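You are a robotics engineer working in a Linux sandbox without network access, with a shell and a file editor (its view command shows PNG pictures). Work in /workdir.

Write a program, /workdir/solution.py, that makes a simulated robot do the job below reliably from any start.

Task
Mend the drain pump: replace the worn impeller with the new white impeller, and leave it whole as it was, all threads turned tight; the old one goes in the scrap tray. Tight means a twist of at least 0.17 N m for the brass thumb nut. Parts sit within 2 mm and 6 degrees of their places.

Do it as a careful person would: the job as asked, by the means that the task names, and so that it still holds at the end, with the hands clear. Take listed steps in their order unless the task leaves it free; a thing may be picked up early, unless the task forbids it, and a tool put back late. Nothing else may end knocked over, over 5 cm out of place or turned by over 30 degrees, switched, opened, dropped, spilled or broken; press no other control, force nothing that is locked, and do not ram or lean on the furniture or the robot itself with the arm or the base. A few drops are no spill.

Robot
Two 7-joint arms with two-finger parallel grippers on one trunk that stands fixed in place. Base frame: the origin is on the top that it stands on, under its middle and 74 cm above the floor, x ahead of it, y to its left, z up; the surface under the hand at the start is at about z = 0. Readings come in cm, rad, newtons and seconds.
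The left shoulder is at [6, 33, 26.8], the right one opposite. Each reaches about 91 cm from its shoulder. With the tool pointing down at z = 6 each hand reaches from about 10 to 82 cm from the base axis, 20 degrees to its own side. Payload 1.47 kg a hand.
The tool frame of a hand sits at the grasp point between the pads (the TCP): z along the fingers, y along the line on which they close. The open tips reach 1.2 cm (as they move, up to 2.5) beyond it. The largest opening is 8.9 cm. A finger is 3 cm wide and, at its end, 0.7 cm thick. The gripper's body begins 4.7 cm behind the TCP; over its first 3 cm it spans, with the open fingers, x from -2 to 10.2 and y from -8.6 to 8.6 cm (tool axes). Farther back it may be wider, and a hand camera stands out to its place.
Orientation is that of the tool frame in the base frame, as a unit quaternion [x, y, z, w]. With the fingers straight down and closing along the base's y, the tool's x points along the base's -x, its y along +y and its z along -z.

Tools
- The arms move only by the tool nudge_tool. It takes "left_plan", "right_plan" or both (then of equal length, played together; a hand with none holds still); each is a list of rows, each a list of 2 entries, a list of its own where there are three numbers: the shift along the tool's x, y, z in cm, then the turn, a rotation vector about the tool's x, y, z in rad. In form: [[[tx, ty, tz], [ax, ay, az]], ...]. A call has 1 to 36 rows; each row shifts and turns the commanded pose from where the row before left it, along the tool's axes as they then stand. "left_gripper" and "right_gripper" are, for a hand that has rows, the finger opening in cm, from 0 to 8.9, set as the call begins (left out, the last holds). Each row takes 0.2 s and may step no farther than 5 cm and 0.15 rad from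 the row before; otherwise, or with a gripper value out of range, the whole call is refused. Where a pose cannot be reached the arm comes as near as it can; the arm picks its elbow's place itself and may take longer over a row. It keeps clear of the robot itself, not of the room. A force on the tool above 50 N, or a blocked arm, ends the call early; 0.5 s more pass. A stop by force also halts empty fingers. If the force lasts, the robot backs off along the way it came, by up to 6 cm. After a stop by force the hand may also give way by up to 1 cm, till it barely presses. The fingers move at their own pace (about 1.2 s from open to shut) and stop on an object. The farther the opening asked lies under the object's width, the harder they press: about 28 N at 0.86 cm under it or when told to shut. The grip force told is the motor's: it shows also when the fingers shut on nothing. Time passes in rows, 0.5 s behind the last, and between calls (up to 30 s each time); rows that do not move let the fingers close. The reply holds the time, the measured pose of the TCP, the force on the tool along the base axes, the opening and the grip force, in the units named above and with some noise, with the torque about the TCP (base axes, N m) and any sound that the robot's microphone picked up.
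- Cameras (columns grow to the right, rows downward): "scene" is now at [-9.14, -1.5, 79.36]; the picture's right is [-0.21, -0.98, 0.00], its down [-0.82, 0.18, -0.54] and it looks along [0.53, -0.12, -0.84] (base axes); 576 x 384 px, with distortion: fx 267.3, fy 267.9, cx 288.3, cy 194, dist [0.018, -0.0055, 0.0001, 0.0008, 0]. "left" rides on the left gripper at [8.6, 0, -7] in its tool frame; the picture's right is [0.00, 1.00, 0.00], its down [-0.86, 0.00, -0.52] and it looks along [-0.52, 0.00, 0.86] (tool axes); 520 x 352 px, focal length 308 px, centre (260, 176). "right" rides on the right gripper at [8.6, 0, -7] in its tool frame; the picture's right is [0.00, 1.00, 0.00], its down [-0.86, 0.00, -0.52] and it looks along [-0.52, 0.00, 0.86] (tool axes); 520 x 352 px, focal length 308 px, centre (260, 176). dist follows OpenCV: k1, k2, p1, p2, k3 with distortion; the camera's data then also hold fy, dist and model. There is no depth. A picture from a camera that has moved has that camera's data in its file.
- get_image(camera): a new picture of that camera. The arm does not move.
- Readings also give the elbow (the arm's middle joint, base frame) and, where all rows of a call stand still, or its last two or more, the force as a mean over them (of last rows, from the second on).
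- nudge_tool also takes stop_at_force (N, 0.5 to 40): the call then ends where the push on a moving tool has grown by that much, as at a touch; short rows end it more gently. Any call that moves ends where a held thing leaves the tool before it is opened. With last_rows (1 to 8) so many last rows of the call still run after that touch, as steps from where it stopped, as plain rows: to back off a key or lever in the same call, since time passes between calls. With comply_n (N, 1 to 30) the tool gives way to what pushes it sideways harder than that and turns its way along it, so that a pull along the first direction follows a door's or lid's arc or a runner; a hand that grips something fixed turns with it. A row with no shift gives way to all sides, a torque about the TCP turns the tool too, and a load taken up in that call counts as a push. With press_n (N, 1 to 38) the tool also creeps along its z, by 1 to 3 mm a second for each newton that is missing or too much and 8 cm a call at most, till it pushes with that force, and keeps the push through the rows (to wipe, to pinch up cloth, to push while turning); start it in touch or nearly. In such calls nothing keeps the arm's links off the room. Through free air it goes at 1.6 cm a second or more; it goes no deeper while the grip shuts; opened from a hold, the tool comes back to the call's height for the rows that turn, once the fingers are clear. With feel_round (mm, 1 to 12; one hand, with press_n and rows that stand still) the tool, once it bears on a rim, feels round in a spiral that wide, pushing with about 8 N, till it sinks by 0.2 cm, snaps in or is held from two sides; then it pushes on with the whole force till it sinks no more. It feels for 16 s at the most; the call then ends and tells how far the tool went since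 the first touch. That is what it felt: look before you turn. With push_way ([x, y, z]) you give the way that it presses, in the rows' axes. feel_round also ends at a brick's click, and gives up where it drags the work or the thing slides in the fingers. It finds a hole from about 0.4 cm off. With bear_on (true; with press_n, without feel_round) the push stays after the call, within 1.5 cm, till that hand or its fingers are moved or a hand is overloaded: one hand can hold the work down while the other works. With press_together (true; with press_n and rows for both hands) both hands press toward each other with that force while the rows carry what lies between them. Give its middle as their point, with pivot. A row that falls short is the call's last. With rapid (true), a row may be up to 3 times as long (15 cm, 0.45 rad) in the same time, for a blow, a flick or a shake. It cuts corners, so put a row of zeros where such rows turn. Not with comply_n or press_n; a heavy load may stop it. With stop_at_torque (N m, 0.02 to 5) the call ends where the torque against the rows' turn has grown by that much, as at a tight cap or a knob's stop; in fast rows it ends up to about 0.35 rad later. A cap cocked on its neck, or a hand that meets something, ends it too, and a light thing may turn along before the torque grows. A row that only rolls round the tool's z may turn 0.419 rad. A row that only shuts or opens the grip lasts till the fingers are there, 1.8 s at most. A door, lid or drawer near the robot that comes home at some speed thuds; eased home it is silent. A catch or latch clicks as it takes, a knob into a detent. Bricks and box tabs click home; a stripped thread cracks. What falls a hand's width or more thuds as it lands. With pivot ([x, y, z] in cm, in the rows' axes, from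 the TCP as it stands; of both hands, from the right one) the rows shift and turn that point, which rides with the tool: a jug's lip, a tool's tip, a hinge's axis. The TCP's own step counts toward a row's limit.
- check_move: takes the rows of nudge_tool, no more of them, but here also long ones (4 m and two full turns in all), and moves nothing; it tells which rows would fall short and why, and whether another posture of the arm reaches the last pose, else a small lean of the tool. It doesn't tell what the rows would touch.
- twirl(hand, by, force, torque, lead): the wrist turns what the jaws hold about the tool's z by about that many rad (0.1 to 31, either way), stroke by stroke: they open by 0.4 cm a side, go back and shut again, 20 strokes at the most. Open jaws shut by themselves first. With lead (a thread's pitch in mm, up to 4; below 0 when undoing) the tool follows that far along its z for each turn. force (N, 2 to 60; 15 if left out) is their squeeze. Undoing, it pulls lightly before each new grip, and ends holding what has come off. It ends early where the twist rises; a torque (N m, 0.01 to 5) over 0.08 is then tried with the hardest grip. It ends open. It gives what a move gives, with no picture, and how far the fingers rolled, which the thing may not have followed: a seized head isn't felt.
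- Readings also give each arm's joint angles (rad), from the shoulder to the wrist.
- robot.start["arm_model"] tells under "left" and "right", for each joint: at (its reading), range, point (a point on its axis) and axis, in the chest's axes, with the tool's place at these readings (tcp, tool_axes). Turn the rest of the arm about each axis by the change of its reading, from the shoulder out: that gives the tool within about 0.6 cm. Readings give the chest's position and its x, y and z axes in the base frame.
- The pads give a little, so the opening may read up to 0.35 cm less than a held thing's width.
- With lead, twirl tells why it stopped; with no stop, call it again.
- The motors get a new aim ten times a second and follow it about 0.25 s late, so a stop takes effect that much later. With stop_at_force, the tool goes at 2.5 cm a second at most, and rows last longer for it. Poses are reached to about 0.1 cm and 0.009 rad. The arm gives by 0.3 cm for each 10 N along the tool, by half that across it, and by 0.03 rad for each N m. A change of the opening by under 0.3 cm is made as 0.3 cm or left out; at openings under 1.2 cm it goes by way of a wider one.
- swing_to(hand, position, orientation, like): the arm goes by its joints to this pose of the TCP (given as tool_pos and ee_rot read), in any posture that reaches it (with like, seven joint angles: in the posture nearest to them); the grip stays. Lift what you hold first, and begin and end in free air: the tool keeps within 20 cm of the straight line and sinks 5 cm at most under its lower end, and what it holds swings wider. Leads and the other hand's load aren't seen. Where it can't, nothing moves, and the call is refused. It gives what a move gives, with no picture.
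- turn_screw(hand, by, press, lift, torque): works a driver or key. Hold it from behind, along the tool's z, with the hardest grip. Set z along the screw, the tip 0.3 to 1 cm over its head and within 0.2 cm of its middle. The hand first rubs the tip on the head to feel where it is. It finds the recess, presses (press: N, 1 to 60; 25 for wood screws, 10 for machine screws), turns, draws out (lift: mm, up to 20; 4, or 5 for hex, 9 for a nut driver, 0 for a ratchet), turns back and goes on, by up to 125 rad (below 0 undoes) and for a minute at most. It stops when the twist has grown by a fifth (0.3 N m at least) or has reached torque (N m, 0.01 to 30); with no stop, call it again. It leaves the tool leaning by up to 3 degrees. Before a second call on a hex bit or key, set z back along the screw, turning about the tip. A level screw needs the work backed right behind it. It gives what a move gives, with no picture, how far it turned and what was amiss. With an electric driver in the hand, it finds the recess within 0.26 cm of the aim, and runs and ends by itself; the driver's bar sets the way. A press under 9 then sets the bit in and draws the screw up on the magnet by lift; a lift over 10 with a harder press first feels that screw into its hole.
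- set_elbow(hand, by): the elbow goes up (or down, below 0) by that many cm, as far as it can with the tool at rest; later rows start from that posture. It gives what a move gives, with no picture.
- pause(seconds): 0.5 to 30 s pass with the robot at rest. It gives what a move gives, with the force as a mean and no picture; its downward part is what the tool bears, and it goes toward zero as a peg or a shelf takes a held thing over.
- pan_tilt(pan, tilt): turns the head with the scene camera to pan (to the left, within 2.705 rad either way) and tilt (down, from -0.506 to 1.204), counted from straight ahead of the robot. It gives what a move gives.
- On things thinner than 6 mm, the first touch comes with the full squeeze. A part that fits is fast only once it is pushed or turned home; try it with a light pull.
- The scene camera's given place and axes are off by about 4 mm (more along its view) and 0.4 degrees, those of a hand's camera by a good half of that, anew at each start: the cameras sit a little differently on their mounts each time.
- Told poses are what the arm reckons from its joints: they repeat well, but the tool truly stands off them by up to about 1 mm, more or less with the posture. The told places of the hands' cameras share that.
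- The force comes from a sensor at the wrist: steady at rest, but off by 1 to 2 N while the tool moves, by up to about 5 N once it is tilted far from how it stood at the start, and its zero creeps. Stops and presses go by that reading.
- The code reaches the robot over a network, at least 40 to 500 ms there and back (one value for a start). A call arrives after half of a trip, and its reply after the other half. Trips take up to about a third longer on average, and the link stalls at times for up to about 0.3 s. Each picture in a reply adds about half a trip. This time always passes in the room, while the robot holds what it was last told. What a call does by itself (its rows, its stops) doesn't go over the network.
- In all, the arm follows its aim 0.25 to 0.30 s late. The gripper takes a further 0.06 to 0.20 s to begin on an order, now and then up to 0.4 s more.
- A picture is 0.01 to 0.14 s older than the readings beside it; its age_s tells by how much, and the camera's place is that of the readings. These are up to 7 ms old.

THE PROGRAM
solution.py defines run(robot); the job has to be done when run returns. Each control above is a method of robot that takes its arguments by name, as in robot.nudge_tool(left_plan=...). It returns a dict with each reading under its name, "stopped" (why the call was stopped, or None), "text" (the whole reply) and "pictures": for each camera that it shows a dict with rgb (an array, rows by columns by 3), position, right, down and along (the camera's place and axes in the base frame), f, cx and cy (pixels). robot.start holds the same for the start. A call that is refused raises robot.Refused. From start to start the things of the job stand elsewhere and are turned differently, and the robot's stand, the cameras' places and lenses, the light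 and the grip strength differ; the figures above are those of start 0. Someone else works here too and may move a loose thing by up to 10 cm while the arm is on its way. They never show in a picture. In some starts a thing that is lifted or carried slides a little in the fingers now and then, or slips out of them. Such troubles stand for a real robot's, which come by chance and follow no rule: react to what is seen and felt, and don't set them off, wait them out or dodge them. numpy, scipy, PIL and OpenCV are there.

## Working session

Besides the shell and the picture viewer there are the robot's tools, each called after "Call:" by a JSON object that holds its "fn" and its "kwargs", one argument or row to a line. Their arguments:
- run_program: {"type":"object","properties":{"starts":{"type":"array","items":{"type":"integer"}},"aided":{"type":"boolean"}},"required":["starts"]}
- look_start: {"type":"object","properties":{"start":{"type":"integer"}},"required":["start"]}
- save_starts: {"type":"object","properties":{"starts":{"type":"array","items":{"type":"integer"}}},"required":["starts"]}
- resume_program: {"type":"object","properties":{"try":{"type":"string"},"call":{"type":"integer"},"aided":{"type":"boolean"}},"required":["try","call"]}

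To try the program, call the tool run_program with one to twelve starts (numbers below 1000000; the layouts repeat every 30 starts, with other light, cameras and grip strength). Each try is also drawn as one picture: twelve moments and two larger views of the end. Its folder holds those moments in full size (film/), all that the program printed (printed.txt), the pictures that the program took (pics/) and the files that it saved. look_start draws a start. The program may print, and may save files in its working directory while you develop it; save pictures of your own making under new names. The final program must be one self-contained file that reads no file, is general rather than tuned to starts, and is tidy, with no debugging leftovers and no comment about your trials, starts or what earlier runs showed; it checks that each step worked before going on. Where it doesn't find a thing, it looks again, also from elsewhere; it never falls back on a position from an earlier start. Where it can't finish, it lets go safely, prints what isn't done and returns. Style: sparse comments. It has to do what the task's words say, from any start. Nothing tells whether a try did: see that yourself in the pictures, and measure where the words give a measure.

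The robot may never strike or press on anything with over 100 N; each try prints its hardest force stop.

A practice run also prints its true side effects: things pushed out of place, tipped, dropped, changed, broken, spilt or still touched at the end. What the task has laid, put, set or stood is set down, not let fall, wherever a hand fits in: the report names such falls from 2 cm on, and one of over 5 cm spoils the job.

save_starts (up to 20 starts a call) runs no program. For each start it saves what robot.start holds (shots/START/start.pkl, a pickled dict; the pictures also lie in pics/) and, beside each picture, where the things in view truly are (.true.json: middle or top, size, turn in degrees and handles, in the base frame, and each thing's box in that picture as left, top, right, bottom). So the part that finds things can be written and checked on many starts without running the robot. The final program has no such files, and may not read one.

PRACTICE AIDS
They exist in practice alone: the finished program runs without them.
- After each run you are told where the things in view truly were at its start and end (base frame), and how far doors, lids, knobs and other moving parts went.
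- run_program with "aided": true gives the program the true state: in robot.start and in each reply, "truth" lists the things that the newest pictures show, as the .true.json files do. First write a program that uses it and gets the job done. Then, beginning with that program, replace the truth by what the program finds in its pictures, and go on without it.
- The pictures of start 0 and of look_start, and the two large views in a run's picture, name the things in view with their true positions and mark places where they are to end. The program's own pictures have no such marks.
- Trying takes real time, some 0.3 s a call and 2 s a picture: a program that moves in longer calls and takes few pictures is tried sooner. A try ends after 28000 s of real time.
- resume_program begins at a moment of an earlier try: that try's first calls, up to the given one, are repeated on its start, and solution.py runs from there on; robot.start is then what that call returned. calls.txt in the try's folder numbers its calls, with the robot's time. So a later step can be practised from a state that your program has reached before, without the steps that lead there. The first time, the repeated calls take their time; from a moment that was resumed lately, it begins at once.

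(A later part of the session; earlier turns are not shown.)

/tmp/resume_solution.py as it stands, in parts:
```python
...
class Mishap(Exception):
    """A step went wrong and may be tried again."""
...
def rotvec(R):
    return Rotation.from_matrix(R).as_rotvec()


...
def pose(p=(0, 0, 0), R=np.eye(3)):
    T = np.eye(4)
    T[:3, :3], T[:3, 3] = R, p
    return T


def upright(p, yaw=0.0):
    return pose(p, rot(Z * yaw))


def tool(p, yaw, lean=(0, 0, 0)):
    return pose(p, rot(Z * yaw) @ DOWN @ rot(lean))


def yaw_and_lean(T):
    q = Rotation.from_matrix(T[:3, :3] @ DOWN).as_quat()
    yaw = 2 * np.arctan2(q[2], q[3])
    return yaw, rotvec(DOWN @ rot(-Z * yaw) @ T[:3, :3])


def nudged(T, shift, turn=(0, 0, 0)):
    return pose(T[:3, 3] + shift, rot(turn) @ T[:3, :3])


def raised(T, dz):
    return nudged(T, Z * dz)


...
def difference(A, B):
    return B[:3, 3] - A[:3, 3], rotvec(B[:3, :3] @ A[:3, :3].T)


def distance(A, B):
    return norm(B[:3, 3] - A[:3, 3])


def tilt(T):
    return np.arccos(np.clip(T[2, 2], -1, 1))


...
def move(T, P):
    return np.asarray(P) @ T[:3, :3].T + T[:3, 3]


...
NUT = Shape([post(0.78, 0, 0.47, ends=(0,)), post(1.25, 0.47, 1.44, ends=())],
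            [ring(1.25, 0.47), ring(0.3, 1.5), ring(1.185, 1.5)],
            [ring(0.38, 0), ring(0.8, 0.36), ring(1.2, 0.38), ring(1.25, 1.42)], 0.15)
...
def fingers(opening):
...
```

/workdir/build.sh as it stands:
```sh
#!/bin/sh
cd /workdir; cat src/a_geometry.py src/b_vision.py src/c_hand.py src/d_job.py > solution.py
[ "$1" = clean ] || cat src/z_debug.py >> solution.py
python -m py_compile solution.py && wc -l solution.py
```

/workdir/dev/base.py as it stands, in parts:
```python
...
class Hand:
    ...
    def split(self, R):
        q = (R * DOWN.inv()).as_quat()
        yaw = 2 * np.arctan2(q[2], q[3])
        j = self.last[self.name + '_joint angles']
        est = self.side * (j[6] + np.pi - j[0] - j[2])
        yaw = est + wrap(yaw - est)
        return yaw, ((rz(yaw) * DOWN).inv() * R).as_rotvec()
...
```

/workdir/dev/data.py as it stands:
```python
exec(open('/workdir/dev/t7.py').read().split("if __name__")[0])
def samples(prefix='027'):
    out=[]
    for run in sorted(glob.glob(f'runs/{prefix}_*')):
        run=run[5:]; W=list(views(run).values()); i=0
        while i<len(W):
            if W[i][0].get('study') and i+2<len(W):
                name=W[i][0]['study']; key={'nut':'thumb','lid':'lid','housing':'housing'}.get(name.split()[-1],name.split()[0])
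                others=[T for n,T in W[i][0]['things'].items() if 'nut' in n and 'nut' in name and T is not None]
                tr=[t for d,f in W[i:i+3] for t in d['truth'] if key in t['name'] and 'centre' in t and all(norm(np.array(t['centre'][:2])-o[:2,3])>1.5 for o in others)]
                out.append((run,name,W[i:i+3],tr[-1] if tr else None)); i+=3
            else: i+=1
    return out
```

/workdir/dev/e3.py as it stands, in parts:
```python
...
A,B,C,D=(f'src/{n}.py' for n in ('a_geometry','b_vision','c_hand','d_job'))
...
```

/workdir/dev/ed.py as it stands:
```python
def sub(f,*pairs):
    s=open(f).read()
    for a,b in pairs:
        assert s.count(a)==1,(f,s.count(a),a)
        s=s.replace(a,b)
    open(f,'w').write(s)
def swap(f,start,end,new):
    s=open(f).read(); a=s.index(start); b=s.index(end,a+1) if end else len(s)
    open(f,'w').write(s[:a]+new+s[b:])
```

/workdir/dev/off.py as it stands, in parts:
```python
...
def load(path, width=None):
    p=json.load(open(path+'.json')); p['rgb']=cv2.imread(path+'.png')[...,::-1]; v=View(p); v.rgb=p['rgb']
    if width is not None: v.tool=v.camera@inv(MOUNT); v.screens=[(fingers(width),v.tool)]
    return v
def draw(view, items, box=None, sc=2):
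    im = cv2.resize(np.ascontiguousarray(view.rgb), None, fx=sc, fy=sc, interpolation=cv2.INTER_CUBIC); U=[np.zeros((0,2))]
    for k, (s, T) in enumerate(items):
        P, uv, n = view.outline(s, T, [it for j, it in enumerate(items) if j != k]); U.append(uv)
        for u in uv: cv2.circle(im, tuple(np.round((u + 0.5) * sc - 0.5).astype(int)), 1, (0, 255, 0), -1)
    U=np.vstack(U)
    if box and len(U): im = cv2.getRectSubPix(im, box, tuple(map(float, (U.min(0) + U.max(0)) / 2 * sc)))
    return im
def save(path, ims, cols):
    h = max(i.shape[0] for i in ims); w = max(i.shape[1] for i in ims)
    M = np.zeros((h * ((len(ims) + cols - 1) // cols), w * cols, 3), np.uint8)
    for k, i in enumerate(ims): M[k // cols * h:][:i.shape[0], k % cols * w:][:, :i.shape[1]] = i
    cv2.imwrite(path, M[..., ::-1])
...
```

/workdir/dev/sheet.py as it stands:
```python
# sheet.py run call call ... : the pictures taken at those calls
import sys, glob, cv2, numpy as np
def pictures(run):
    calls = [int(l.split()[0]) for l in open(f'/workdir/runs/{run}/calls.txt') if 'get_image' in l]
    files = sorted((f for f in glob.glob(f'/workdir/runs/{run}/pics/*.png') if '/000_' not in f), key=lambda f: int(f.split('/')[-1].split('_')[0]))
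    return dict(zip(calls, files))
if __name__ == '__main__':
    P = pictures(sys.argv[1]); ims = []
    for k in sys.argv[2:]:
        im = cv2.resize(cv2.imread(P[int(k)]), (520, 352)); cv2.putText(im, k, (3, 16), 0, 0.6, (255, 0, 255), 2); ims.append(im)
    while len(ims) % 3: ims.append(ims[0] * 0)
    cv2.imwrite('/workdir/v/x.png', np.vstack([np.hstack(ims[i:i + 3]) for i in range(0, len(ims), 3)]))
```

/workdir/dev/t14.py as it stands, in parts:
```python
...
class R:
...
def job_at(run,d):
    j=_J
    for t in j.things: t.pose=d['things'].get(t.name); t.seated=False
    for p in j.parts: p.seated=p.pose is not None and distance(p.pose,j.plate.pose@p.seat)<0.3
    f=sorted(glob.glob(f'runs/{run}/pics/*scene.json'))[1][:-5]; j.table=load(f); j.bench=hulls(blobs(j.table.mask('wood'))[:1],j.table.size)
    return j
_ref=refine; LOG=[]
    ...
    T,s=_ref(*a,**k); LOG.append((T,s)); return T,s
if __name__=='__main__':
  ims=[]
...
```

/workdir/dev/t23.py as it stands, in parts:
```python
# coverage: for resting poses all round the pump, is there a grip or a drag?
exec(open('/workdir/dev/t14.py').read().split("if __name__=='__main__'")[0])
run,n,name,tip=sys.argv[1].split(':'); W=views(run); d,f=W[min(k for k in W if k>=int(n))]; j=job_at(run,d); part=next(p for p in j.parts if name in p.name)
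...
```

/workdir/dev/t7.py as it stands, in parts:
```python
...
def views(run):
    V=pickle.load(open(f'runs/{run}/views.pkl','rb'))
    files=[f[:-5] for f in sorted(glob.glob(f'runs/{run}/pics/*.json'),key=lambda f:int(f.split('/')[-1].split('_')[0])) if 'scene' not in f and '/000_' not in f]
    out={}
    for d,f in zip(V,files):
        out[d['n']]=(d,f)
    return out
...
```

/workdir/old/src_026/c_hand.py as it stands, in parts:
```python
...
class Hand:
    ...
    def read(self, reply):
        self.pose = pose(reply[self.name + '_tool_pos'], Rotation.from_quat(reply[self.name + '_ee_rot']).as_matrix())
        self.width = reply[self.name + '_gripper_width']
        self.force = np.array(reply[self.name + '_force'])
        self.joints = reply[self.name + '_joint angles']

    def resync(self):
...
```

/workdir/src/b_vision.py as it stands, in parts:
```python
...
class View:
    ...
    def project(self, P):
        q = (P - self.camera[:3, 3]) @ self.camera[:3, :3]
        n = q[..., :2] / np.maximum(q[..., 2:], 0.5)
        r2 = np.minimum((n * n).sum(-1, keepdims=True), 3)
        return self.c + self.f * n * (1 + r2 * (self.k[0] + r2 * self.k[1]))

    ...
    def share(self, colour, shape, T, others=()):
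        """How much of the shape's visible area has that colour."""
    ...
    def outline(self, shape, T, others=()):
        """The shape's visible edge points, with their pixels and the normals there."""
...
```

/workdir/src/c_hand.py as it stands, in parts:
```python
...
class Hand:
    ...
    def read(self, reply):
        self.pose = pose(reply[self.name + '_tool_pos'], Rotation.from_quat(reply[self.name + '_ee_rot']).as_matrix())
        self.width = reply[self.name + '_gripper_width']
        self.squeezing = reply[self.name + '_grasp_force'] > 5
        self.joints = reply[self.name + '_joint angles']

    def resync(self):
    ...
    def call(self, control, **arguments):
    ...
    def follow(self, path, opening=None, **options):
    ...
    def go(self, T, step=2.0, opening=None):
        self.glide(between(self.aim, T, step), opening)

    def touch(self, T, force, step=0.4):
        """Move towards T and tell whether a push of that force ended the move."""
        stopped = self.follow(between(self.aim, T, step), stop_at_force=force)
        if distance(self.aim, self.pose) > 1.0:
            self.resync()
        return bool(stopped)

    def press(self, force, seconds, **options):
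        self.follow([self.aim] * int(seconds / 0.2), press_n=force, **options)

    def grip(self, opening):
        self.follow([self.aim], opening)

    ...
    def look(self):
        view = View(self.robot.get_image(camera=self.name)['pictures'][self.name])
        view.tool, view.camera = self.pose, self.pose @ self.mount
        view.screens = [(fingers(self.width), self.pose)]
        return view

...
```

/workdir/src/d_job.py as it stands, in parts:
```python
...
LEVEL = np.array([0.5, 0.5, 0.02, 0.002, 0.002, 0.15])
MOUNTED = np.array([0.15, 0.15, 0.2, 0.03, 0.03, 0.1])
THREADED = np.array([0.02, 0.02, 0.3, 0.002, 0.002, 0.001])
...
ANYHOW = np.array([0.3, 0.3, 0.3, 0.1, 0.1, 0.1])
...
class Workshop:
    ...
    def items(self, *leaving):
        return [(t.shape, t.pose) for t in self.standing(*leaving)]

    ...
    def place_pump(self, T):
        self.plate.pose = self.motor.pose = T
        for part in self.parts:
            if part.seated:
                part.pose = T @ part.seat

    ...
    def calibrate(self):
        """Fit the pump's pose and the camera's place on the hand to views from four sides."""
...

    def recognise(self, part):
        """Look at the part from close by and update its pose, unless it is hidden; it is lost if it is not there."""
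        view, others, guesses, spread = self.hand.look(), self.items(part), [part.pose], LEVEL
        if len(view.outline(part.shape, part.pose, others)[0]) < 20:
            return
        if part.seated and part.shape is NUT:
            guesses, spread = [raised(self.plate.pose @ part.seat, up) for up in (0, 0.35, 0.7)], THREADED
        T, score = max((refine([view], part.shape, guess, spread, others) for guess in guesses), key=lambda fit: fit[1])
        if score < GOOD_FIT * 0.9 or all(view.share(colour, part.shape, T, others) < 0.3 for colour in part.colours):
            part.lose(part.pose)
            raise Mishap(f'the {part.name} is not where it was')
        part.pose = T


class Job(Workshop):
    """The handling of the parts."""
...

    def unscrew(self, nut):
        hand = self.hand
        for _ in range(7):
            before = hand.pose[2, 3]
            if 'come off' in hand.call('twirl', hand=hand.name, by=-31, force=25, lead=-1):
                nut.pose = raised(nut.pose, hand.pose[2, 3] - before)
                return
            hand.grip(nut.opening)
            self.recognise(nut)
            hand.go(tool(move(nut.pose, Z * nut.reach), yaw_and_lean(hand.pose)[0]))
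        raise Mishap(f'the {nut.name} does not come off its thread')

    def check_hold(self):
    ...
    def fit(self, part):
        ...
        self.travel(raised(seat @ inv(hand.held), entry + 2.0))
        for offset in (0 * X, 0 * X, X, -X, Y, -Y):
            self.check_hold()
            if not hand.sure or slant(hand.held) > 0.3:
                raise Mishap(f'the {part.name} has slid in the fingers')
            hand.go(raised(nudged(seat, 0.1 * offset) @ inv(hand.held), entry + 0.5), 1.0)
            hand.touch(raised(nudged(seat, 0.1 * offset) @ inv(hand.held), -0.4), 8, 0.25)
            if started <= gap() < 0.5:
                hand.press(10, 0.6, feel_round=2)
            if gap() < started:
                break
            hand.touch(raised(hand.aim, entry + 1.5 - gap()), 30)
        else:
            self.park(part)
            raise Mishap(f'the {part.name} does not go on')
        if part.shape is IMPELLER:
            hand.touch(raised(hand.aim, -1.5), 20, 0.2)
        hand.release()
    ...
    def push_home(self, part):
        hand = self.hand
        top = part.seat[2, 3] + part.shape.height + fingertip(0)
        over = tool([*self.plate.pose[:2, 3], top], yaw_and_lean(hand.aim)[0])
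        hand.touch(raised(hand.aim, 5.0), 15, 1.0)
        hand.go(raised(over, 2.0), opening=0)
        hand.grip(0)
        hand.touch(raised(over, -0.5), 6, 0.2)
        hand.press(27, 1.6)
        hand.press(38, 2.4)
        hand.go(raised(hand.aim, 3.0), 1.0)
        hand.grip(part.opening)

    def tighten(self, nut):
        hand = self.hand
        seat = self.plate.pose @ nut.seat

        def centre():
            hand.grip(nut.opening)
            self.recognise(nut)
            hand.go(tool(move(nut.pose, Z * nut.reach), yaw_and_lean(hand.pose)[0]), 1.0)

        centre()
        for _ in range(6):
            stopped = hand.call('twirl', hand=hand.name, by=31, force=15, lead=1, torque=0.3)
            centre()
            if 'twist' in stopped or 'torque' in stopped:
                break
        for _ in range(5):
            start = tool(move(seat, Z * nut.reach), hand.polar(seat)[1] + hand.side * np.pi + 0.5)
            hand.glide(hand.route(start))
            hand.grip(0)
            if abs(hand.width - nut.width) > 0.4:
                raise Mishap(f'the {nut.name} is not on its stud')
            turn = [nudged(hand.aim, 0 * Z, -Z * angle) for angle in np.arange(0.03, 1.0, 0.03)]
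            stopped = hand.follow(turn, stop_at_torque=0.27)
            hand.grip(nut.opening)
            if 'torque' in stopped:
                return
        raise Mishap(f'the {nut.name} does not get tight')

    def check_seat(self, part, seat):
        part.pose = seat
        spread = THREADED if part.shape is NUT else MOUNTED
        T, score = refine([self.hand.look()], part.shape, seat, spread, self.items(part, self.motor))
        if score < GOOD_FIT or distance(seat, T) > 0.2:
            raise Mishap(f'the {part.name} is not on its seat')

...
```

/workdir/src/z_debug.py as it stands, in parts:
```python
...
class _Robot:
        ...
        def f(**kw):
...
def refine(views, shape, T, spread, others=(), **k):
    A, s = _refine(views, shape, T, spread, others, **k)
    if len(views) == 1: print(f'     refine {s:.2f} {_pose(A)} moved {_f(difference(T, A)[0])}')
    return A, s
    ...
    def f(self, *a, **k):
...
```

```bash
cd /workdir && cat > dev/t24.py <<'EOF'
exec(open('/workdir/dev/t14.py').read().split("if __name__=='__main__'")[0])
sys.path.insert(0,'dev'); from sheet import pictures
P = pictures('043_start95')
R.start = pickle.load(open('shots/95/start.pkl','rb')); j = Job(R()); hand = j.hand = j.hands[0]; nominal = hand.mount
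def view(n, w):
    v = load(P[n][:-4]); v.tool = v.camera @ inv(nominal); v.camera = v.tool @ hand.mount; v.screens = [(fingers(w), v.tool)]; return v
first = [n for n in P if 'left' in P[n]][:4]; V = [view(n, 7.0) for n in first]
j.circle = lambda *a: V; j.place_pump(upright((36.8, 0, 0))); j.calibrate()
print('pump', j.plate.pose[:3,3], rotvec(j.plate.pose[:3,:3]), 'mount err', difference(nominal, hand.mount))
ims = []
for n in (257, 280, 284, 304, 307, 310, 314, 334, 337, 347, 367):
    v = view(n, 3.7)
    nut = min(j.nuts, key=lambda p: distance(v.tool, j.plate.pose @ p.seat)); others = j.items(nut)
    fits = [_ref([v], NUT, raised(j.plate.pose @ nut.seat, up), THREADED, others) for up in (0, 0.35, 0.7)]
    T, s = max(fits, key=lambda f: f[1]); A, t = _ref([v], NUT, T, ANYHOW, others)
    print(n, np.round(v.tool[:3,3],2), [(round(float(T[2,3]),2), round(float(s),2)) for T, s in fits], 'share', [round(v.share(c, NUT, T, others),2) for c in nut.colours], 'free', np.round(A[:3,3]-T[:3,3],2), round(np.degrees(tilt(A))), round(t,2))
    im = draw(v, [(NUT, T)], None, 1); c = v.project(move(T, Z*0.7)).astype(int); y0 = min(max(c[1]-60,0),232); im = cv2.resize(im[y0:y0+120, c[0]-80:c[0]+80], None, fx=3, fy=3); cv2.putText(im, str(n), (3,14), 0, 0.5, (255,0,255), 2); ims.append(im)
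save('v/x.png', ims, 3)
EOF
python dev/t24.py
```

```text
pump [ 3.68371949e+01  9.93125924e-02 -6.57031131e-04] [0.         0.         0.00239935] mount err (array([ 0.39466602,  0.22081266, -0.02935481]), array([-0.00124831, -0.0043862 , -0.00137916]))
257 [36.79  5.45 15.55] [(12.72, 0.51), (12.72, 0.51), (13.8, 0.2)] share [np.float64(0.93), np.float64(0.0), np.float64(0.02)] free [-0.03 -0.21  0.18] 1 0.76
280 [37.04 -5.4  16.29] [(13.25, 0.28), (13.28, 0.27), (13.31, 0.27)] share [np.float64(0.9), np.float64(0.0), np.float64(0.01)] free [-0.19 -0.08  0.24] 0 0.76
284 [36.79 -5.42 15.89] [(13.11, 0.25), (13.12, 0.26), (13.13, 0.26)] share [np.float64(0.88), np.float64(0.07), np.float64(0.01)] free [-0.2   0.01  0.14] 1 0.73
304 [36.87 -5.39 21.58] [(13.02, 0.34), (13.04, 0.34), (13.05, 0.34)] share [np.float64(0.87), np.float64(0.05), np.float64(0.01)] free [-0.13 -0.1   0.17] 1 0.65
307 [36.88 -5.31 15.8 ] [(13.01, 0.29), (13.02, 0.28), (13.06, 0.27)] share [np.float64(0.92), np.float64(0.0), np.float64(0.02)] free [-0.23 -0.08  0.22] 0 0.76
310 [36.78 -5.37 16.15] [(13.31, 0.28), (13.43, 0.31), (13.44, 0.3)] share [np.float64(0.92), np.float64(0.02), np.float64(0.0)] free [-0.1   0.13  0.1 ] 1 0.74
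314 [36.78 -5.29 16.36] [(13.35, 0.42), (13.36, 0.41), (13.36, 0.42)] share [np.float64(0.94), np.float64(0.0), np.float64(0.0)] free [-0.04 -0.11  0.14] 1 0.79
334 [36.86 -5.26 21.62] [(13.26, 0.43), (13.27, 0.43), (13.28, 0.44)] share [np.float64(0.89), np.float64(0.0), np.float64(0.01)] free [-0.17 -0.04  0.22] 1 0.65
337 [36.85 -5.33 16.2 ] [(13.28, 0.36), (13.3, 0.37), (13.31, 0.37)] share [np.float64(0.92), np.float64(0.0), np.float64(0.01)] free [-0.17 -0.05  0.17] 0 0.76
347 [36.85 -5.2  16.23] [(13.36, 0.35), (13.37, 0.36), (13.38, 0.36)] share [np.float64(0.91), np.float64(0.0), np.float64(0.01)] free [ 0.07 -0.14  0.14] 1 0.79
367 [36.81 -5.29 21.52] [(13.41, 0.4), (13.44, 0.42), (13.46, 0.42)] share [np.float64(0.89), np.float64(0.05), np.float64(0.0)] free [ 0.02 -0.09  0.07] 1 0.77
```

```bash
cd /workdir && cat > dev/t25.py <<'EOF'
exec(open('/workdir/dev/t14.py').read().split("if __name__=='__main__'")[0])
for run in sorted(glob.glob('runs/044_*') + glob.glob('runs/042_*') + glob.glob('runs/028_*')):
    run = run[5:]
    try: W = views(run)
    except Exception: continue
    out = []
    for n, (d, f) in sorted(W.items()):
        if d['load'] or d['things'].get('pump') is None or abs(d['width'] - 3.7) > 0.2 or not 15 < d['tool'][2,3] < 16.6: continue
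        j = job_at(run, d); v = get(d, f); nut = min(j.nuts, key=lambda p: distance(d['tool'], j.plate.pose @ p.seat)); others = j.items(nut)
        T, s = max((_ref([v], NUT, raised(j.plate.pose @ nut.seat, up), THREADED, others) for up in (0, 0.35, 0.7)), key=lambda f: f[1])
        A, t = _ref([v], NUT, T, [0.3, 0.3, 0.3, 0.002, 0.002, 0.001], others)
        e = d['tool'][:3,:3].T @ (A[:3,3] - T[:3,3]); out.append([s, t, *e])
    if out: out = np.array(out); print(run, len(out), 'threaded min/mean', np.round([out[:,0].min(), out[:,0].mean()], 2), 'free', np.round([out[:,1].min(), out[:,1].mean()], 2), 'offset in tool', np.round(out[:,2:].mean(0), 2), np.round(out[:,2:].std(0), 2))
EOF
python dev/t25.py
```

```text
028_start30 16 threaded min/mean [0.49 0.7 ] free [0.73 0.76] offset in tool [ 0.03 -0.   -0.03] [0.03 0.02 0.03]
028_start32 15 threaded min/mean [0.38 0.62] free [0.74 0.77] offset in tool [ 0.05  0.03 -0.05] [0.03 0.03 0.03]
028_start37 19 threaded min/mean [0.48 0.68] free [0.73 0.77] offset in tool [ 0.07  0.   -0.07] [0.03 0.02 0.03]
028_start39 16 threaded min/mean [0.65 0.73] free [0.74 0.77] offset in tool [ 0.05 -0.   -0.05] [0.02 0.01 0.02]
028_start45 14 threaded min/mean [0.67 0.73] free [0.72 0.76] offset in tool [ 0.04  0.01 -0.04] [0.02 0.01 0.01]
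028_start50 14 threaded min/mean [0.67 0.73] free [0.71 0.76] offset in tool [ 0.04  0.   -0.04] [0.02 0.01 0.02]
028_start51 7 threaded min/mean [0.7  0.73] free [0.71 0.76] offset in tool [ 0.04  0.   -0.04] [0.02 0.01 0.02]
028_start53 16 threaded min/mean [0.68 0.71] free [0.7  0.75] offset in tool [ 0.07 -0.   -0.07] [0.02 0.01 0.02]
028_start55 15 threaded min/mean [0.6 0.7] free [0.7  0.77] offset in tool [ 0.05  0.01 -0.05] [0.02 0.02 0.02]
028_start56 15 threaded min/mean [0.59 0.71] free [0.72 0.77] offset in tool [ 0.04  0.   -0.04] [0.03 0.02 0.04]
028_start59 14 threaded min/mean [0.58 0.65] free [0.64 0.72] offset in tool [ 0.08 -0.   -0.08] [0.04 0.01 0.04]
042_start60 8 threaded min/mean [0.7  0.74] free [0.73 0.76] offset in tool [ 0.02  0.   -0.02] [0.02 0.   0.03]
042_start61 15 threaded min/mean [0.66 0.71] free [0.7  0.75] offset in tool [ 0.05  0.   -0.05] [0.02 0.01 0.02]
042_start62 3 threaded min/mean [0.73 0.76] free [0.78 0.79] offset in tool [ 0.04 -0.   -0.04] [0.02 0.   0.02]
042_start64 14 threaded min/mean [0.4  0.65] free [0.69 0.74] offset in tool [ 0.07 -0.01 -0.07] [0.05 0.02 0.05]
042_start67 17 threaded min/mean [0.54 0.64] free [0.66 0.71] offset in tool [ 0.09 -0.   -0.09] [0.04 0.01 0.03]
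042_start68 3 threaded min/mean [0.62 0.69] free [0.73 0.77] offset in tool [ 0.04 -0.02 -0.04] [0.   0.01 0.01]
042_start70 16 threaded min/mean [0.33 0.68] free [0.72 0.75] offset in tool [ 0.06 -0.01 -0.05] [0.03 0.02 0.03]
042_start72 16 threaded min/mean [0.54 0.65] free [0.68 0.72] offset in tool [ 0.1  -0.   -0.09] [0.03 0.01 0.04]
042_start73 6 threaded min/mean [0.65 0.7 ] free [0.69 0.72] offset in tool [ 0.04 -0.   -0.04] [0.03 0.01 0.03]
042_start77 19 threaded min/mean [0.58 0.72] free [0.73 0.77] offset in tool [ 0.03 -0.01 -0.03] [0.02 0.02 0.02]
042_start79 18 threaded min/mean [0.64 0.73] free [0.72 0.77] offset in tool [ 0.04 -0.   -0.04] [0.02 0.01 0.02]
042_start82 14 threaded min/mean [0.6  0.71] free [0.69 0.76] offset in tool [ 0.07  0.   -0.07] [0.02 0.01 0.03]
044_start90 7 threaded min/mean [0.7  0.74] free [0.72 0.75] offset in tool [ 0.   -0.01 -0.01] [0.03 0.01 0.04]
044_start92 16 threaded min/mean [0.56 0.71] free [0.69 0.76] offset in tool [ 0.06 -0.   -0.06] [0.02 0.01 0.01]
044_start95 15 threaded min/mean [0.69 0.74] free [0.72 0.76] offset in tool [ 0.04  0.   -0.04] [0.02 0.01 0.02]
044_start96 14 threaded min/mean [0.53 0.63] free [0.63 0.7 ] offset in tool [ 0.08 -0.   -0.08] [0.03 0.01 0.03]
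```

View /workdir/v/x.png

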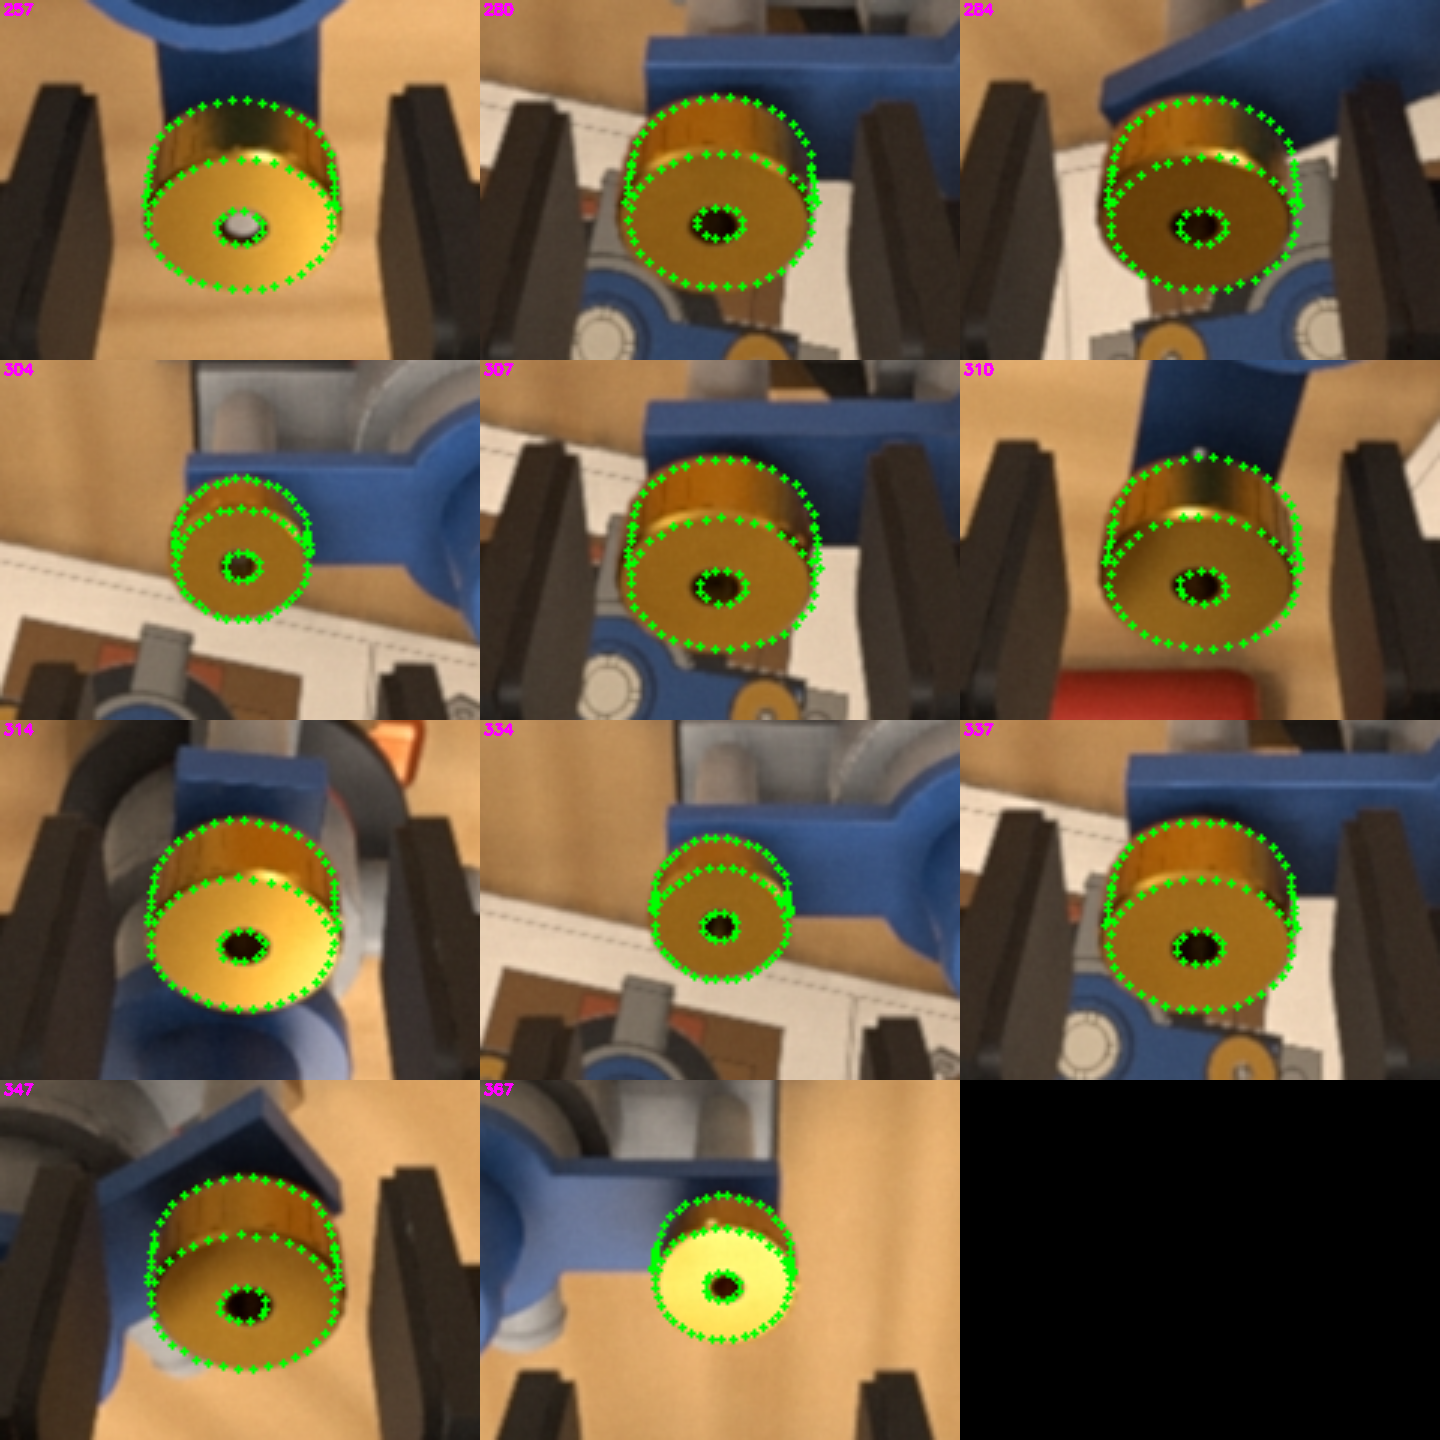

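```bash
cd /workdir && awk '$1>=30 && $1<=112 {printf "%s:%s:%s ", $1, $2, substr($4,1,5)}' runs/043_start93/calls.txt | sed 's/nudge/n/g; s/get_i/I/g; s/set_e/e/g; s/check/c/g; s/\.[0-9]:/:/g'; echo; grep -h ' twirl ' runs/044_start96/trace.txt | cut -c1-420 | head -8
```

```text
30:66:e 31:68:n 32:68:I 33:69:n 34:72:n 35:72:I 36:142:twirl 37:143:n 38:143:I 39:144:n 40:207:twirl 41:207:n 42:208:I 43:209:n 44:270:twirl 45:272:n 46:273:e 47:273:I 48:275:c 49:283:n 50:286:n 51:286:I 52:288:n 53:288:I 54:290:n 55:291:n 56:294:n 57:294:I 58:295:c 59:297:n 60:297:I 61:299:n 62:301:n 63:301:I 64:377:twirl 65:378:n 66:378:I 67:379:n 68:442:twirl 69:443:n 70:443:I 71:444:n 72:516:twirl 73:517:n 74:517:I 75:518:n 76:594:twirl 77:594:n 78:595:I 79:596:n 80:665:twirl 81:666:n 82:666:I 83:667:n 84:739:twirl 85:739:n 86:740:I 87:741:n 88:810:twirl 89:811:n 90:811:I 91:812:n 92:815:n 93:816:c 94:818:n 95:818:I 96:819:n 97:822:n 98:822:I 99:894:twirl 100:894:n 101:895:I 102:896:n 103:975:twirl 104:976:n 105:976:I 106:977:n 107:1020:twirl 108:1022:n 109:1022:I 110:1023:c 111:1027:n 112:1027:I 
#36 twirl l n0 {'by': -31, 'force': 25, 'lead': -1} t143 p[26.76, 0.41, 15.83] y-0.78 l[-0.01, -0.01] F[-0.1, 0.5, 0.4] w3.76 g0.0 j[-0.1, -0.4, 1.0, 2.4, 0.4, 0.9, 3.1] fingers rolled: -14.155 | strokes: 7
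#40 twirl l n0 {'by': -31, 'force': 25, 'lead': -1} t208 p[26.78, 0.42, 16.01] y-0.77 l[0.0, 0.01] F[0.1, 0.5, 0.1] w3.76 g0.1 j[-0.1, -0.4, 1.0, 2.4, 0.4, 0.9, 3.1] fingers rolled: -12.566 | strokes: 5
#44 twirl l n0 {'by': -31, 'force': 25, 'lead': -1} t270 p[26.83, 0.41, 16.74] y-0.76 l[0.0, 0.0] F[-0.1, 0.2, -0.1] w2.39 g27.5 j[-0.2, -0.5, 1.1, 2.4, 0.5, 1.0, 3.0] fingers rolled: -12.566 | strokes: 5 | stopped: it has come off its thread and is still held
#65 twirl l n0 {'by': -31, 'force': 25, 'lead': -1} t370 p[26.77, -10.4, 15.76] y4.63 l[-0.01, -0.0] F[0.0, 0.3, 0.6] w3.76 g0.0 j[0.8, 0.1, 0.3, 2.1, -0.1, 0.9, 2.7] fingers rolled: -16.406 | strokes: 6
#69 twirl l n0 {'by': -31, 'force': 25, 'lead': -1} t434 p[26.8, -10.37, 15.99] y4.62 l[0.0, 0.01] F[-0.3, -0.1, 0.3] w3.76 g0.1 j[0.8, 0.1, 0.4, 2.1, -0.1, 0.9, 2.6] fingers rolled: -12.566 | strokes: 5
#73 twirl l n0 {'by': -31, 'force': 25, 'lead': -1} t498 p[26.81, -10.43, 16.78] y4.63 l[-0.0, -0.0] F[-0.1, 0.2, -0.5] w2.39 g27.8 j[0.8, 0.1, 0.4, 2.1, -0.1, 0.9, 2.6] fingers rolled: -12.566 | strokes: 5 | stopped: it has come off its thread and is still held
#231 twirl l n0 {'by': 31, 'force': 15, 'lead': 1, 'torque': 0.3} t823 p[26.81, 0.42, 15.88] y-0.61 l[0.01, 0.0] F[0.1, 0.3, 0.8] w3.76 g0.1 j[0.8, -0.2, 0.2, 2.4, 0.1, 0.9, -2.8] fingers rolled: 17.104 | strokes: 6
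#235 twirl l n0 {'by': 31, 'force': 15, 'lead': 1, 'torque': 0.3} t888 p[26.83, 0.41, 15.66] y-0.61 l[0.01, -0.01] F[0.1, 0.2, 0.7] w3.76 g0.0 j[0.8, -0.2, 0.2, 2.5, 0.1, 0.9, -2.8] fingers rolled: 15.708 | strokes: 6
```

```bash
cd /workdir && python dev/sheet.py 043_start93 63 66 70 78 86 90 98 101 105
```

```text
(no output)
```

View /workdir/v/x.png

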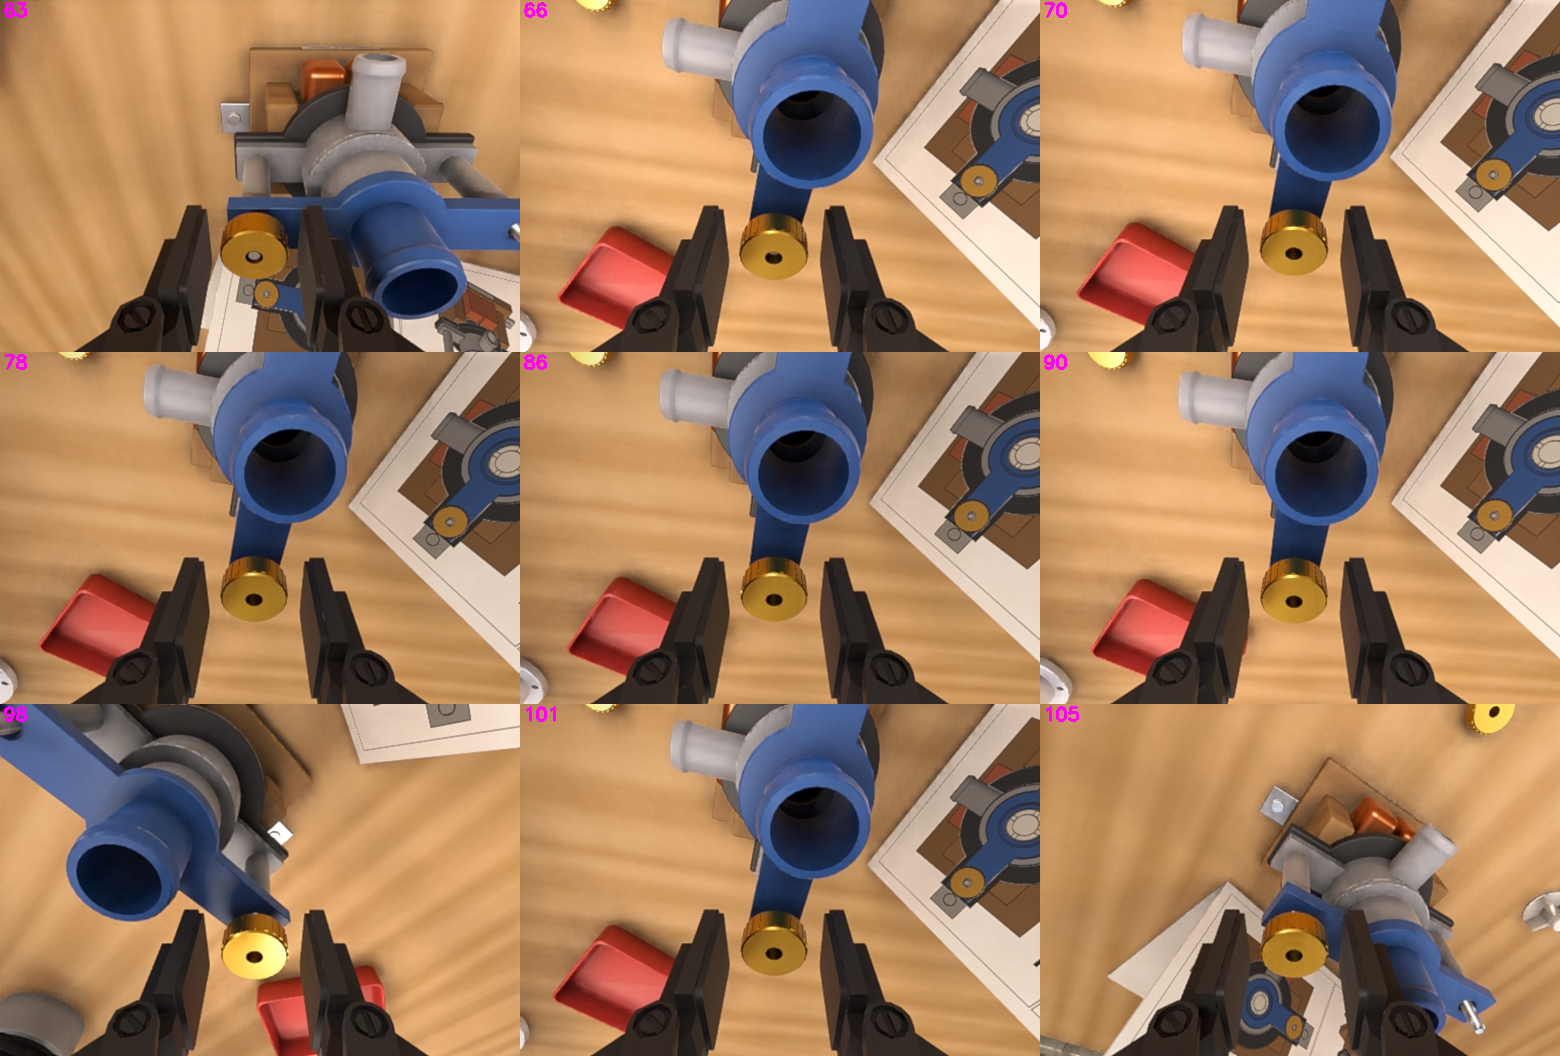

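```bash
cd /workdir && python - <<'EOF'
import sys, json; sys.path.insert(0,'dev'); from sheet import pictures
import numpy as np
P = pictures('043_start93')
for n in (35,38,42,47,63,66,70,74,78,82,86,90,98,101,105,109):
    c = json.load(open(P[n][:-4]+'.json')); r,d,a = (np.array(c[k]) for k in ('right','down','along'))
    z = -0.52*d + 0.856*a; x = -0.856*d - 0.517*a; z = np.cross(x, r); z/=np.linalg.norm(z); x/=np.linalg.norm(x)
    print(n, P[n][-9:], np.round(np.array(c['position']) - 8.6*x + 7*z, 2), np.round(z,3))
EOF
for r in runs/04[24]_* runs/028_*; do echo -n "$(basename $r): "; grep -h " twirl .*'by': -31" $r/trace.txt | sed 's/.* p\[[^,]*, [^,]*, \([0-9.]*\)\].*rolled: \(-[0-9]*\)[^|]*| strokes: \([0-9]*\)\(.*\)/\1,\2,\3\4/; s/ | stopped: it has come off.*/OFF/' | cut -c1-60 | tr '\n' ' '; echo; done
```

```text
35 _left.png [36.72 10.35 15.64] [-0.002 -0.006 -1.   ]
38 _left.png [36.8  10.23 15.96] [ 0.007  0.004 -1.   ]
42 _left.png [36.75 10.35 16.13] [-0.012 -0.009 -1.   ]
47 _left.png [36.81 10.32 18.39] [-0.009  0.001 -1.   ]
63 _left.png [36.75 -0.48 15.48] [ 0.006 -0.003 -1.   ]
66 _left.png [36.79 -0.5  15.73] [-0.015  0.004 -1.   ]
70 _left.png [36.75 -0.55 16.09] [-0.001 -0.005 -1.   ]
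74 _left.png [36.72 -0.49 16.25] [ 0.007  0.006 -1.   ]
78 _left.png [36.78 -0.6  16.48] [ 0.003  0.001 -1.   ]
82 _left.png [36.72 -0.49 16.44] [ 0.009  0.005 -1.   ]
86 _left.png [36.73 -0.58 16.49] [ 0.008 -0.003 -1.   ]
90 _left.png [36.76 -0.57 16.42] [ 0.001 -0.003 -1.   ]
98 _left.png [36.74 -0.48 16.35] [-0.002  0.005 -1.   ]
101 _left.png [36.75 -0.47 16.51] [-0.005  0.014 -1.   ]
105 _left.png [36.76 -0.48 16.33] [ 0.006  0.006 -1.   ]
109 _left.png [36.75 -0.56 18.43] [-0.005  0.004 -1.   ]
042_start60: 15.92,-13,6 16.16,-12,5 16.27,-12,5 16.63,-3,2OFF 16.04,-13,6 16.13,-12,5 16.18,-12,5 16.81,-3,2OFF 
042_start61: 15.83,-13,6 16.07,-15,6 16.63,-9,4OFF 15.8,-14,7 15.92,-12,5 16.21,-12,5 16.81,-3,2OFF 
042_start62: 15.85,-13,5 16.0,-12,5 16.64,-12,5OFF 
042_start64: 15.91,-16,7 16.04,-12,5 16.74,-11,6OFF 15.98,-14,7 16.1,-15,6 16.67,-9,4OFF 
042_start67: 15.86,-13,6 16.02,-12,5 16.16,-12,5 16.76,-3,2OFF 15.84,-14,6 16.07,-12,5 16.16,-12,5 16.16,-3,6 | stopped: it turns too hard, or the strokes slip 16.76,-6,6OFF 
042_start68: 15.93,-16,6 16.18,-15,6 16.73,-9,4OFF 
042_start70: 15.89,-13,6 16.1,-12,5 16.71,-12,5OFF 15.91,-13,6 16.09,-12,5 16.32,-12,5 16.83,-7,3OFF 
042_start72: 15.76,-13,6 15.9,-12,5 16.14,-12,5 16.23,-5,7 16.67,-7,6OFF 15.92,-16,6 16.06,-12,5 16.74,-9,4OFF 
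042_start73: 15.84,-13,6 16.09,-12,5 16.73,-12,5OFF 15.89,-13,6 15.92,-12,5 16.71,-12,5OFF 
042_start77: 15.89,-16,6 16.15,-15,6 16.76,-10,6OFF 16.03,-16,6 16.1,-15,6 16.13,-7,6 | stopped: it turns too hard, or the strokes slip 16.34,-8,8 16.83,-8,5OFF 16.5,-13,6 16.34,-6,6 16.62,-4,5OFF 
042_start79: 16.0,-16,6 16.01,-12,5 16.26,-12,5 16.41,-6,6 16.81,-6,3OFF 15.83,-14,6 16.0,-12,5 16.34,-15,6 16.27,-4,7 | stopped: it turns too hard, or the strokes slip 16.8,-8,6OFF 
042_start82: 15.77,-16,6 16.05,-12,5 16.9,-12,5OFF 15.74,-13,5 15.99,-15,6 16.59,-10,4OFF 
044_start90: 15.85,-16,7 16.16,-12,5 16.84,-12,5OFF 15.91,-13,5 16.02,-12,5 16.17,-12,5 16.77,-3,2OFF 
044_start92: 15.93,-13,6 15.96,-12,5 16.21,-12,5 16.32,-5,7 16.73,-4,2OFF 15.79,-14,6 15.99,-12,5 16.83,-12,5OFF 
044_start95: 15.81,-14,6 16.32,-15,6 16.76,-9,4OFF 15.92,-16,6 16.11,-12,5 16.28,-12,5 16.82,-10,6OFF 
044_start96: 15.83,-14,7 16.01,-12,5 16.74,-12,5OFF 15.76,-16,6 15.99,-12,5 16.78,-12,5OFF 
028_start30: 15.75,-14,6 16.0,-11,5 16.18,-12,5 16.29,-6,6 16.71,-3,2OFF 15.85,-13,6 15.99,-15,6 16.69,-9,4OFF 
028_start32: 15.92,-13,6 15.97,-12,5 16.25,-12,5 16.77,-3,2OFF 15.81,-14,6 16.01,-12,5 16.64,-12,5OFF 
028_start37: 16.07,-13,6 16.12,-15,6 16.72,-12,5OFF 16.48,-13,6 16.92,-6,6OFF 15.85,-15,6 16.05,-15,6 16.31,-10,6 16.35,-15,7 16.27,-6,6 16.89,-9,4OFF 
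028_start39: 16.0,-16,6 16.06,-12,5 16.35,-11,6 16.66,-4,3OFF 15.83,-14,7 16.03,-12,5 16.27,-13,7 16.78,-2,2OFF 
028_start45: 15.81,-16,7 16.06,-15,6 16.67,-9,4OFF 15.88,-15,6 16.04,-15,6 16.71,-9,4OFF 
028_start48: 
028_start50: 15.85,-13,5 16.09,-15,6 16.7,-12,5OFF 15.81,-14,6 16.03,-15,6 16.65,-9,4OFF 
028_start51: 16.01,-14,6 16.13,-12,5 16.66,-12,5OFF 15.97,-14,6 16.08,-12,5 16.3,-12,5 16.67,-3,2OFF 
028_start53: 15.89,-16,6 16.1,-13,5 16.34,-10,6 16.82,-6,5OFF 15.84,-13,6 16.03,-12,5 16.4,-15,6 16.78,-3,2OFF 
028_start55: 15.87,-13,6 15.94,-12,5 16.65,-13,5OFF 15.91,-16,6 16.09,-12,5 16.27,-10,7 | stopped: it turns too hard, or the strokes sli 16.71,-3,3OFF 
028_start56: 16.0,-14,6 16.21,-12,5 16.38,-12,5 16.89,-6,6OFF 16.29,-16,6 16.3,-12,5 16.76,-12,5OFF 
028_start59: 15.93,-16,7 16.15,-15,6 16.72,-9,4OFF 15.88,-16,7 16.08,-15,6 16.74,-6,3OFF 
```

```bash
cd /workdir && cat > /tmp/e.py <<'EOF'
import sys; sys.path.insert(0, 'dev')
from ed import sub
sub('src/c_hand.py',
 ("""        self.joints = reply[self.name + '_joint angles']
""", """        self.force = np.array(reply[self.name + '_force'])
        self.joints = reply[self.name + '_joint angles']
"""),
 ("""    def press(self, force, seconds, **options):
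        self.follow([self.aim] * int(seconds / 0.2), press_n=force, **options)
""", """    def push(self, force):
        \"\"\"Push down, harder step by step. The arm drifts sideways under load, which is steered out.\"\"\"
        goal = self.force + Z * force
        for _ in range(20):
            miss = self.force - goal
            step = np.clip(miss * [0.015, 0.015, 0.035], -0.25, 0.25)
            if norm(miss) < 1.5 or self.follow([nudged(self.aim, step)]):
                return
"""))
sub('src/d_job.py',
 ("""                hand.press(10, 0.6, feel_round=2)
""", """                hand.follow([hand.aim] * 2, press_n=10, feel_round=2)
"""),
 ("""        hand.press(27, 1.6)
        hand.press(38, 2.4)
        hand.go(raised(hand.aim, 3.0), 1.0)
""", """        hand.push(min(40 + 2 * self.repeats, 44))
        hand.go(raised(over, 2.0), 1.0)
"""),
 ("""        view, others, guesses, spread = self.hand.look(), self.items(part), [part.pose], LEVEL
        if len(view.outline(part.shape, part.pose, others)[0]) < 20:
            return
        if part.seated and part.shape is NUT:
            guesses, spread = [raised(self.plate.pose @ part.seat, up) for up in (0, 0.35, 0.7)], THREADED
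        T, score = max((refine([view], part.shape, guess, spread, others) for guess in guesses), key=lambda fit: fit[1])
""", """        view, others = self.hand.look(), self.items(part)
        if len(view.outline(part.shape, part.pose, others)[0]) < 20:
            return
        T, score = self.measure(part, view, LEVEL, others)
"""),
 ("""    def recognise(self, part):
""", """    def measure(self, part, view, spread, others):
        \"\"\"The part's pose and how well it fits. A nut on its stud only moves along that, but is judged with play.\"\"\"
        if not (part.seated and part.shape is NUT):
            return refine([view], part.shape, part.pose, spread, others)
        seat = self.plate.pose @ part.seat
        T, score = max((refine([view], NUT, raised(seat, up), THREADED, others) for up in (0, 0.35, 0.7)),
                       key=lambda fit: fit[1])
        loose, merit = refine([view], NUT, T, MOUNTED, others)
        return T, max(score, merit * (distance(T, loose) < 0.45))

    def recognise(self, part):
"""),
 ("""        spread = THREADED if part.shape is NUT else MOUNTED
        T, score = refine([self.hand.look()], part.shape, seat, spread, self.items(part, self.motor))
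""", """        T, score = self.measure(part, self.hand.look(), MOUNTED, self.items(part, self.motor))
"""),
 ("""    def unscrew(self, nut):
        hand = self.hand
        for _ in range(7):
            before = hand.pose[2, 3]
            if 'come off' in hand.call('twirl', hand=hand.name, by=-31, force=25, lead=-1):
                nut.pose = raised(nut.pose, hand.pose[2, 3] - before)
                return
            hand.grip(nut.opening)
            self.recognise(nut)
            hand.go(tool(move(nut.pose, Z * nut.reach), yaw_and_lean(hand.pose)[0]))
        raise Mishap(f'the {nut.name} does not come off its thread')
""", """    def centre_on(self, nut):
        hand = self.hand
        hand.grip(nut.opening)
        self.recognise(nut)
        hand.go(tool(move(nut.pose, Z * nut.reach), yaw_and_lean(hand.pose)[0]), 1.0)

    def unscrew(self, nut):
        \"\"\"Near the thread's end the nut may merely bind on its stud, so a light pull is tried there.\"\"\"
        hand = self.hand
        for _ in range(7):
            before, off = hand.pose[2, 3], False
            if distance(self.plate.pose @ nut.seat, nut.pose) > 0.55:
                hand.grip(0)
                off = not hand.touch(raised(hand.aim, 1.2), 12, 0.2)
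            if off or 'come off' in hand.call('twirl', hand=hand.name, by=-31, force=25, lead=-1):
                nut.pose = raised(nut.pose, hand.pose[2, 3] - before)
                return
            self.centre_on(nut)
        raise Mishap(f'the {nut.name} does not come off its thread')
"""),
 ("""
        def centre():
            hand.grip(nut.opening)
            self.recognise(nut)
            hand.go(tool(move(nut.pose, Z * nut.reach), yaw_and_lean(hand.pose)[0]), 1.0)

        centre()
""", """        self.centre_on(nut)
"""),
 ("""torque=0.3)
            centre()
""", """torque=0.3)
            self.centre_on(nut)
"""))
EOF
python /tmp/e.py && ./build.sh && python -c "print(int(0.6/0.2))" && grep -n 'press(' src/*.py; cat >> dev/t24.py <<'EOF'
for n in (257, 280, 284, 304, 307, 310, 314, 334, 337, 347, 367):
    v = view(n, 3.7); nut = min(j.nuts, key=lambda p: distance(v.tool, j.plate.pose @ p.seat))
    T, s = j.measure(nut, v, LEVEL, j.items(nut)); print(n, round(T[2,3],2), round(s,2))
EOF
python dev/t24.py | tail -11
```

```text
1705 solution.py
2
257 12.72 0.74
280 13.25 0.7
284 13.12 0.68
304 13.04 0.62
307 13.01 0.73
310 13.43 0.73
314 13.36 0.78
334 13.28 0.59
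337 13.31 0.72
347 13.37 0.78
367 13.46 0.77
```

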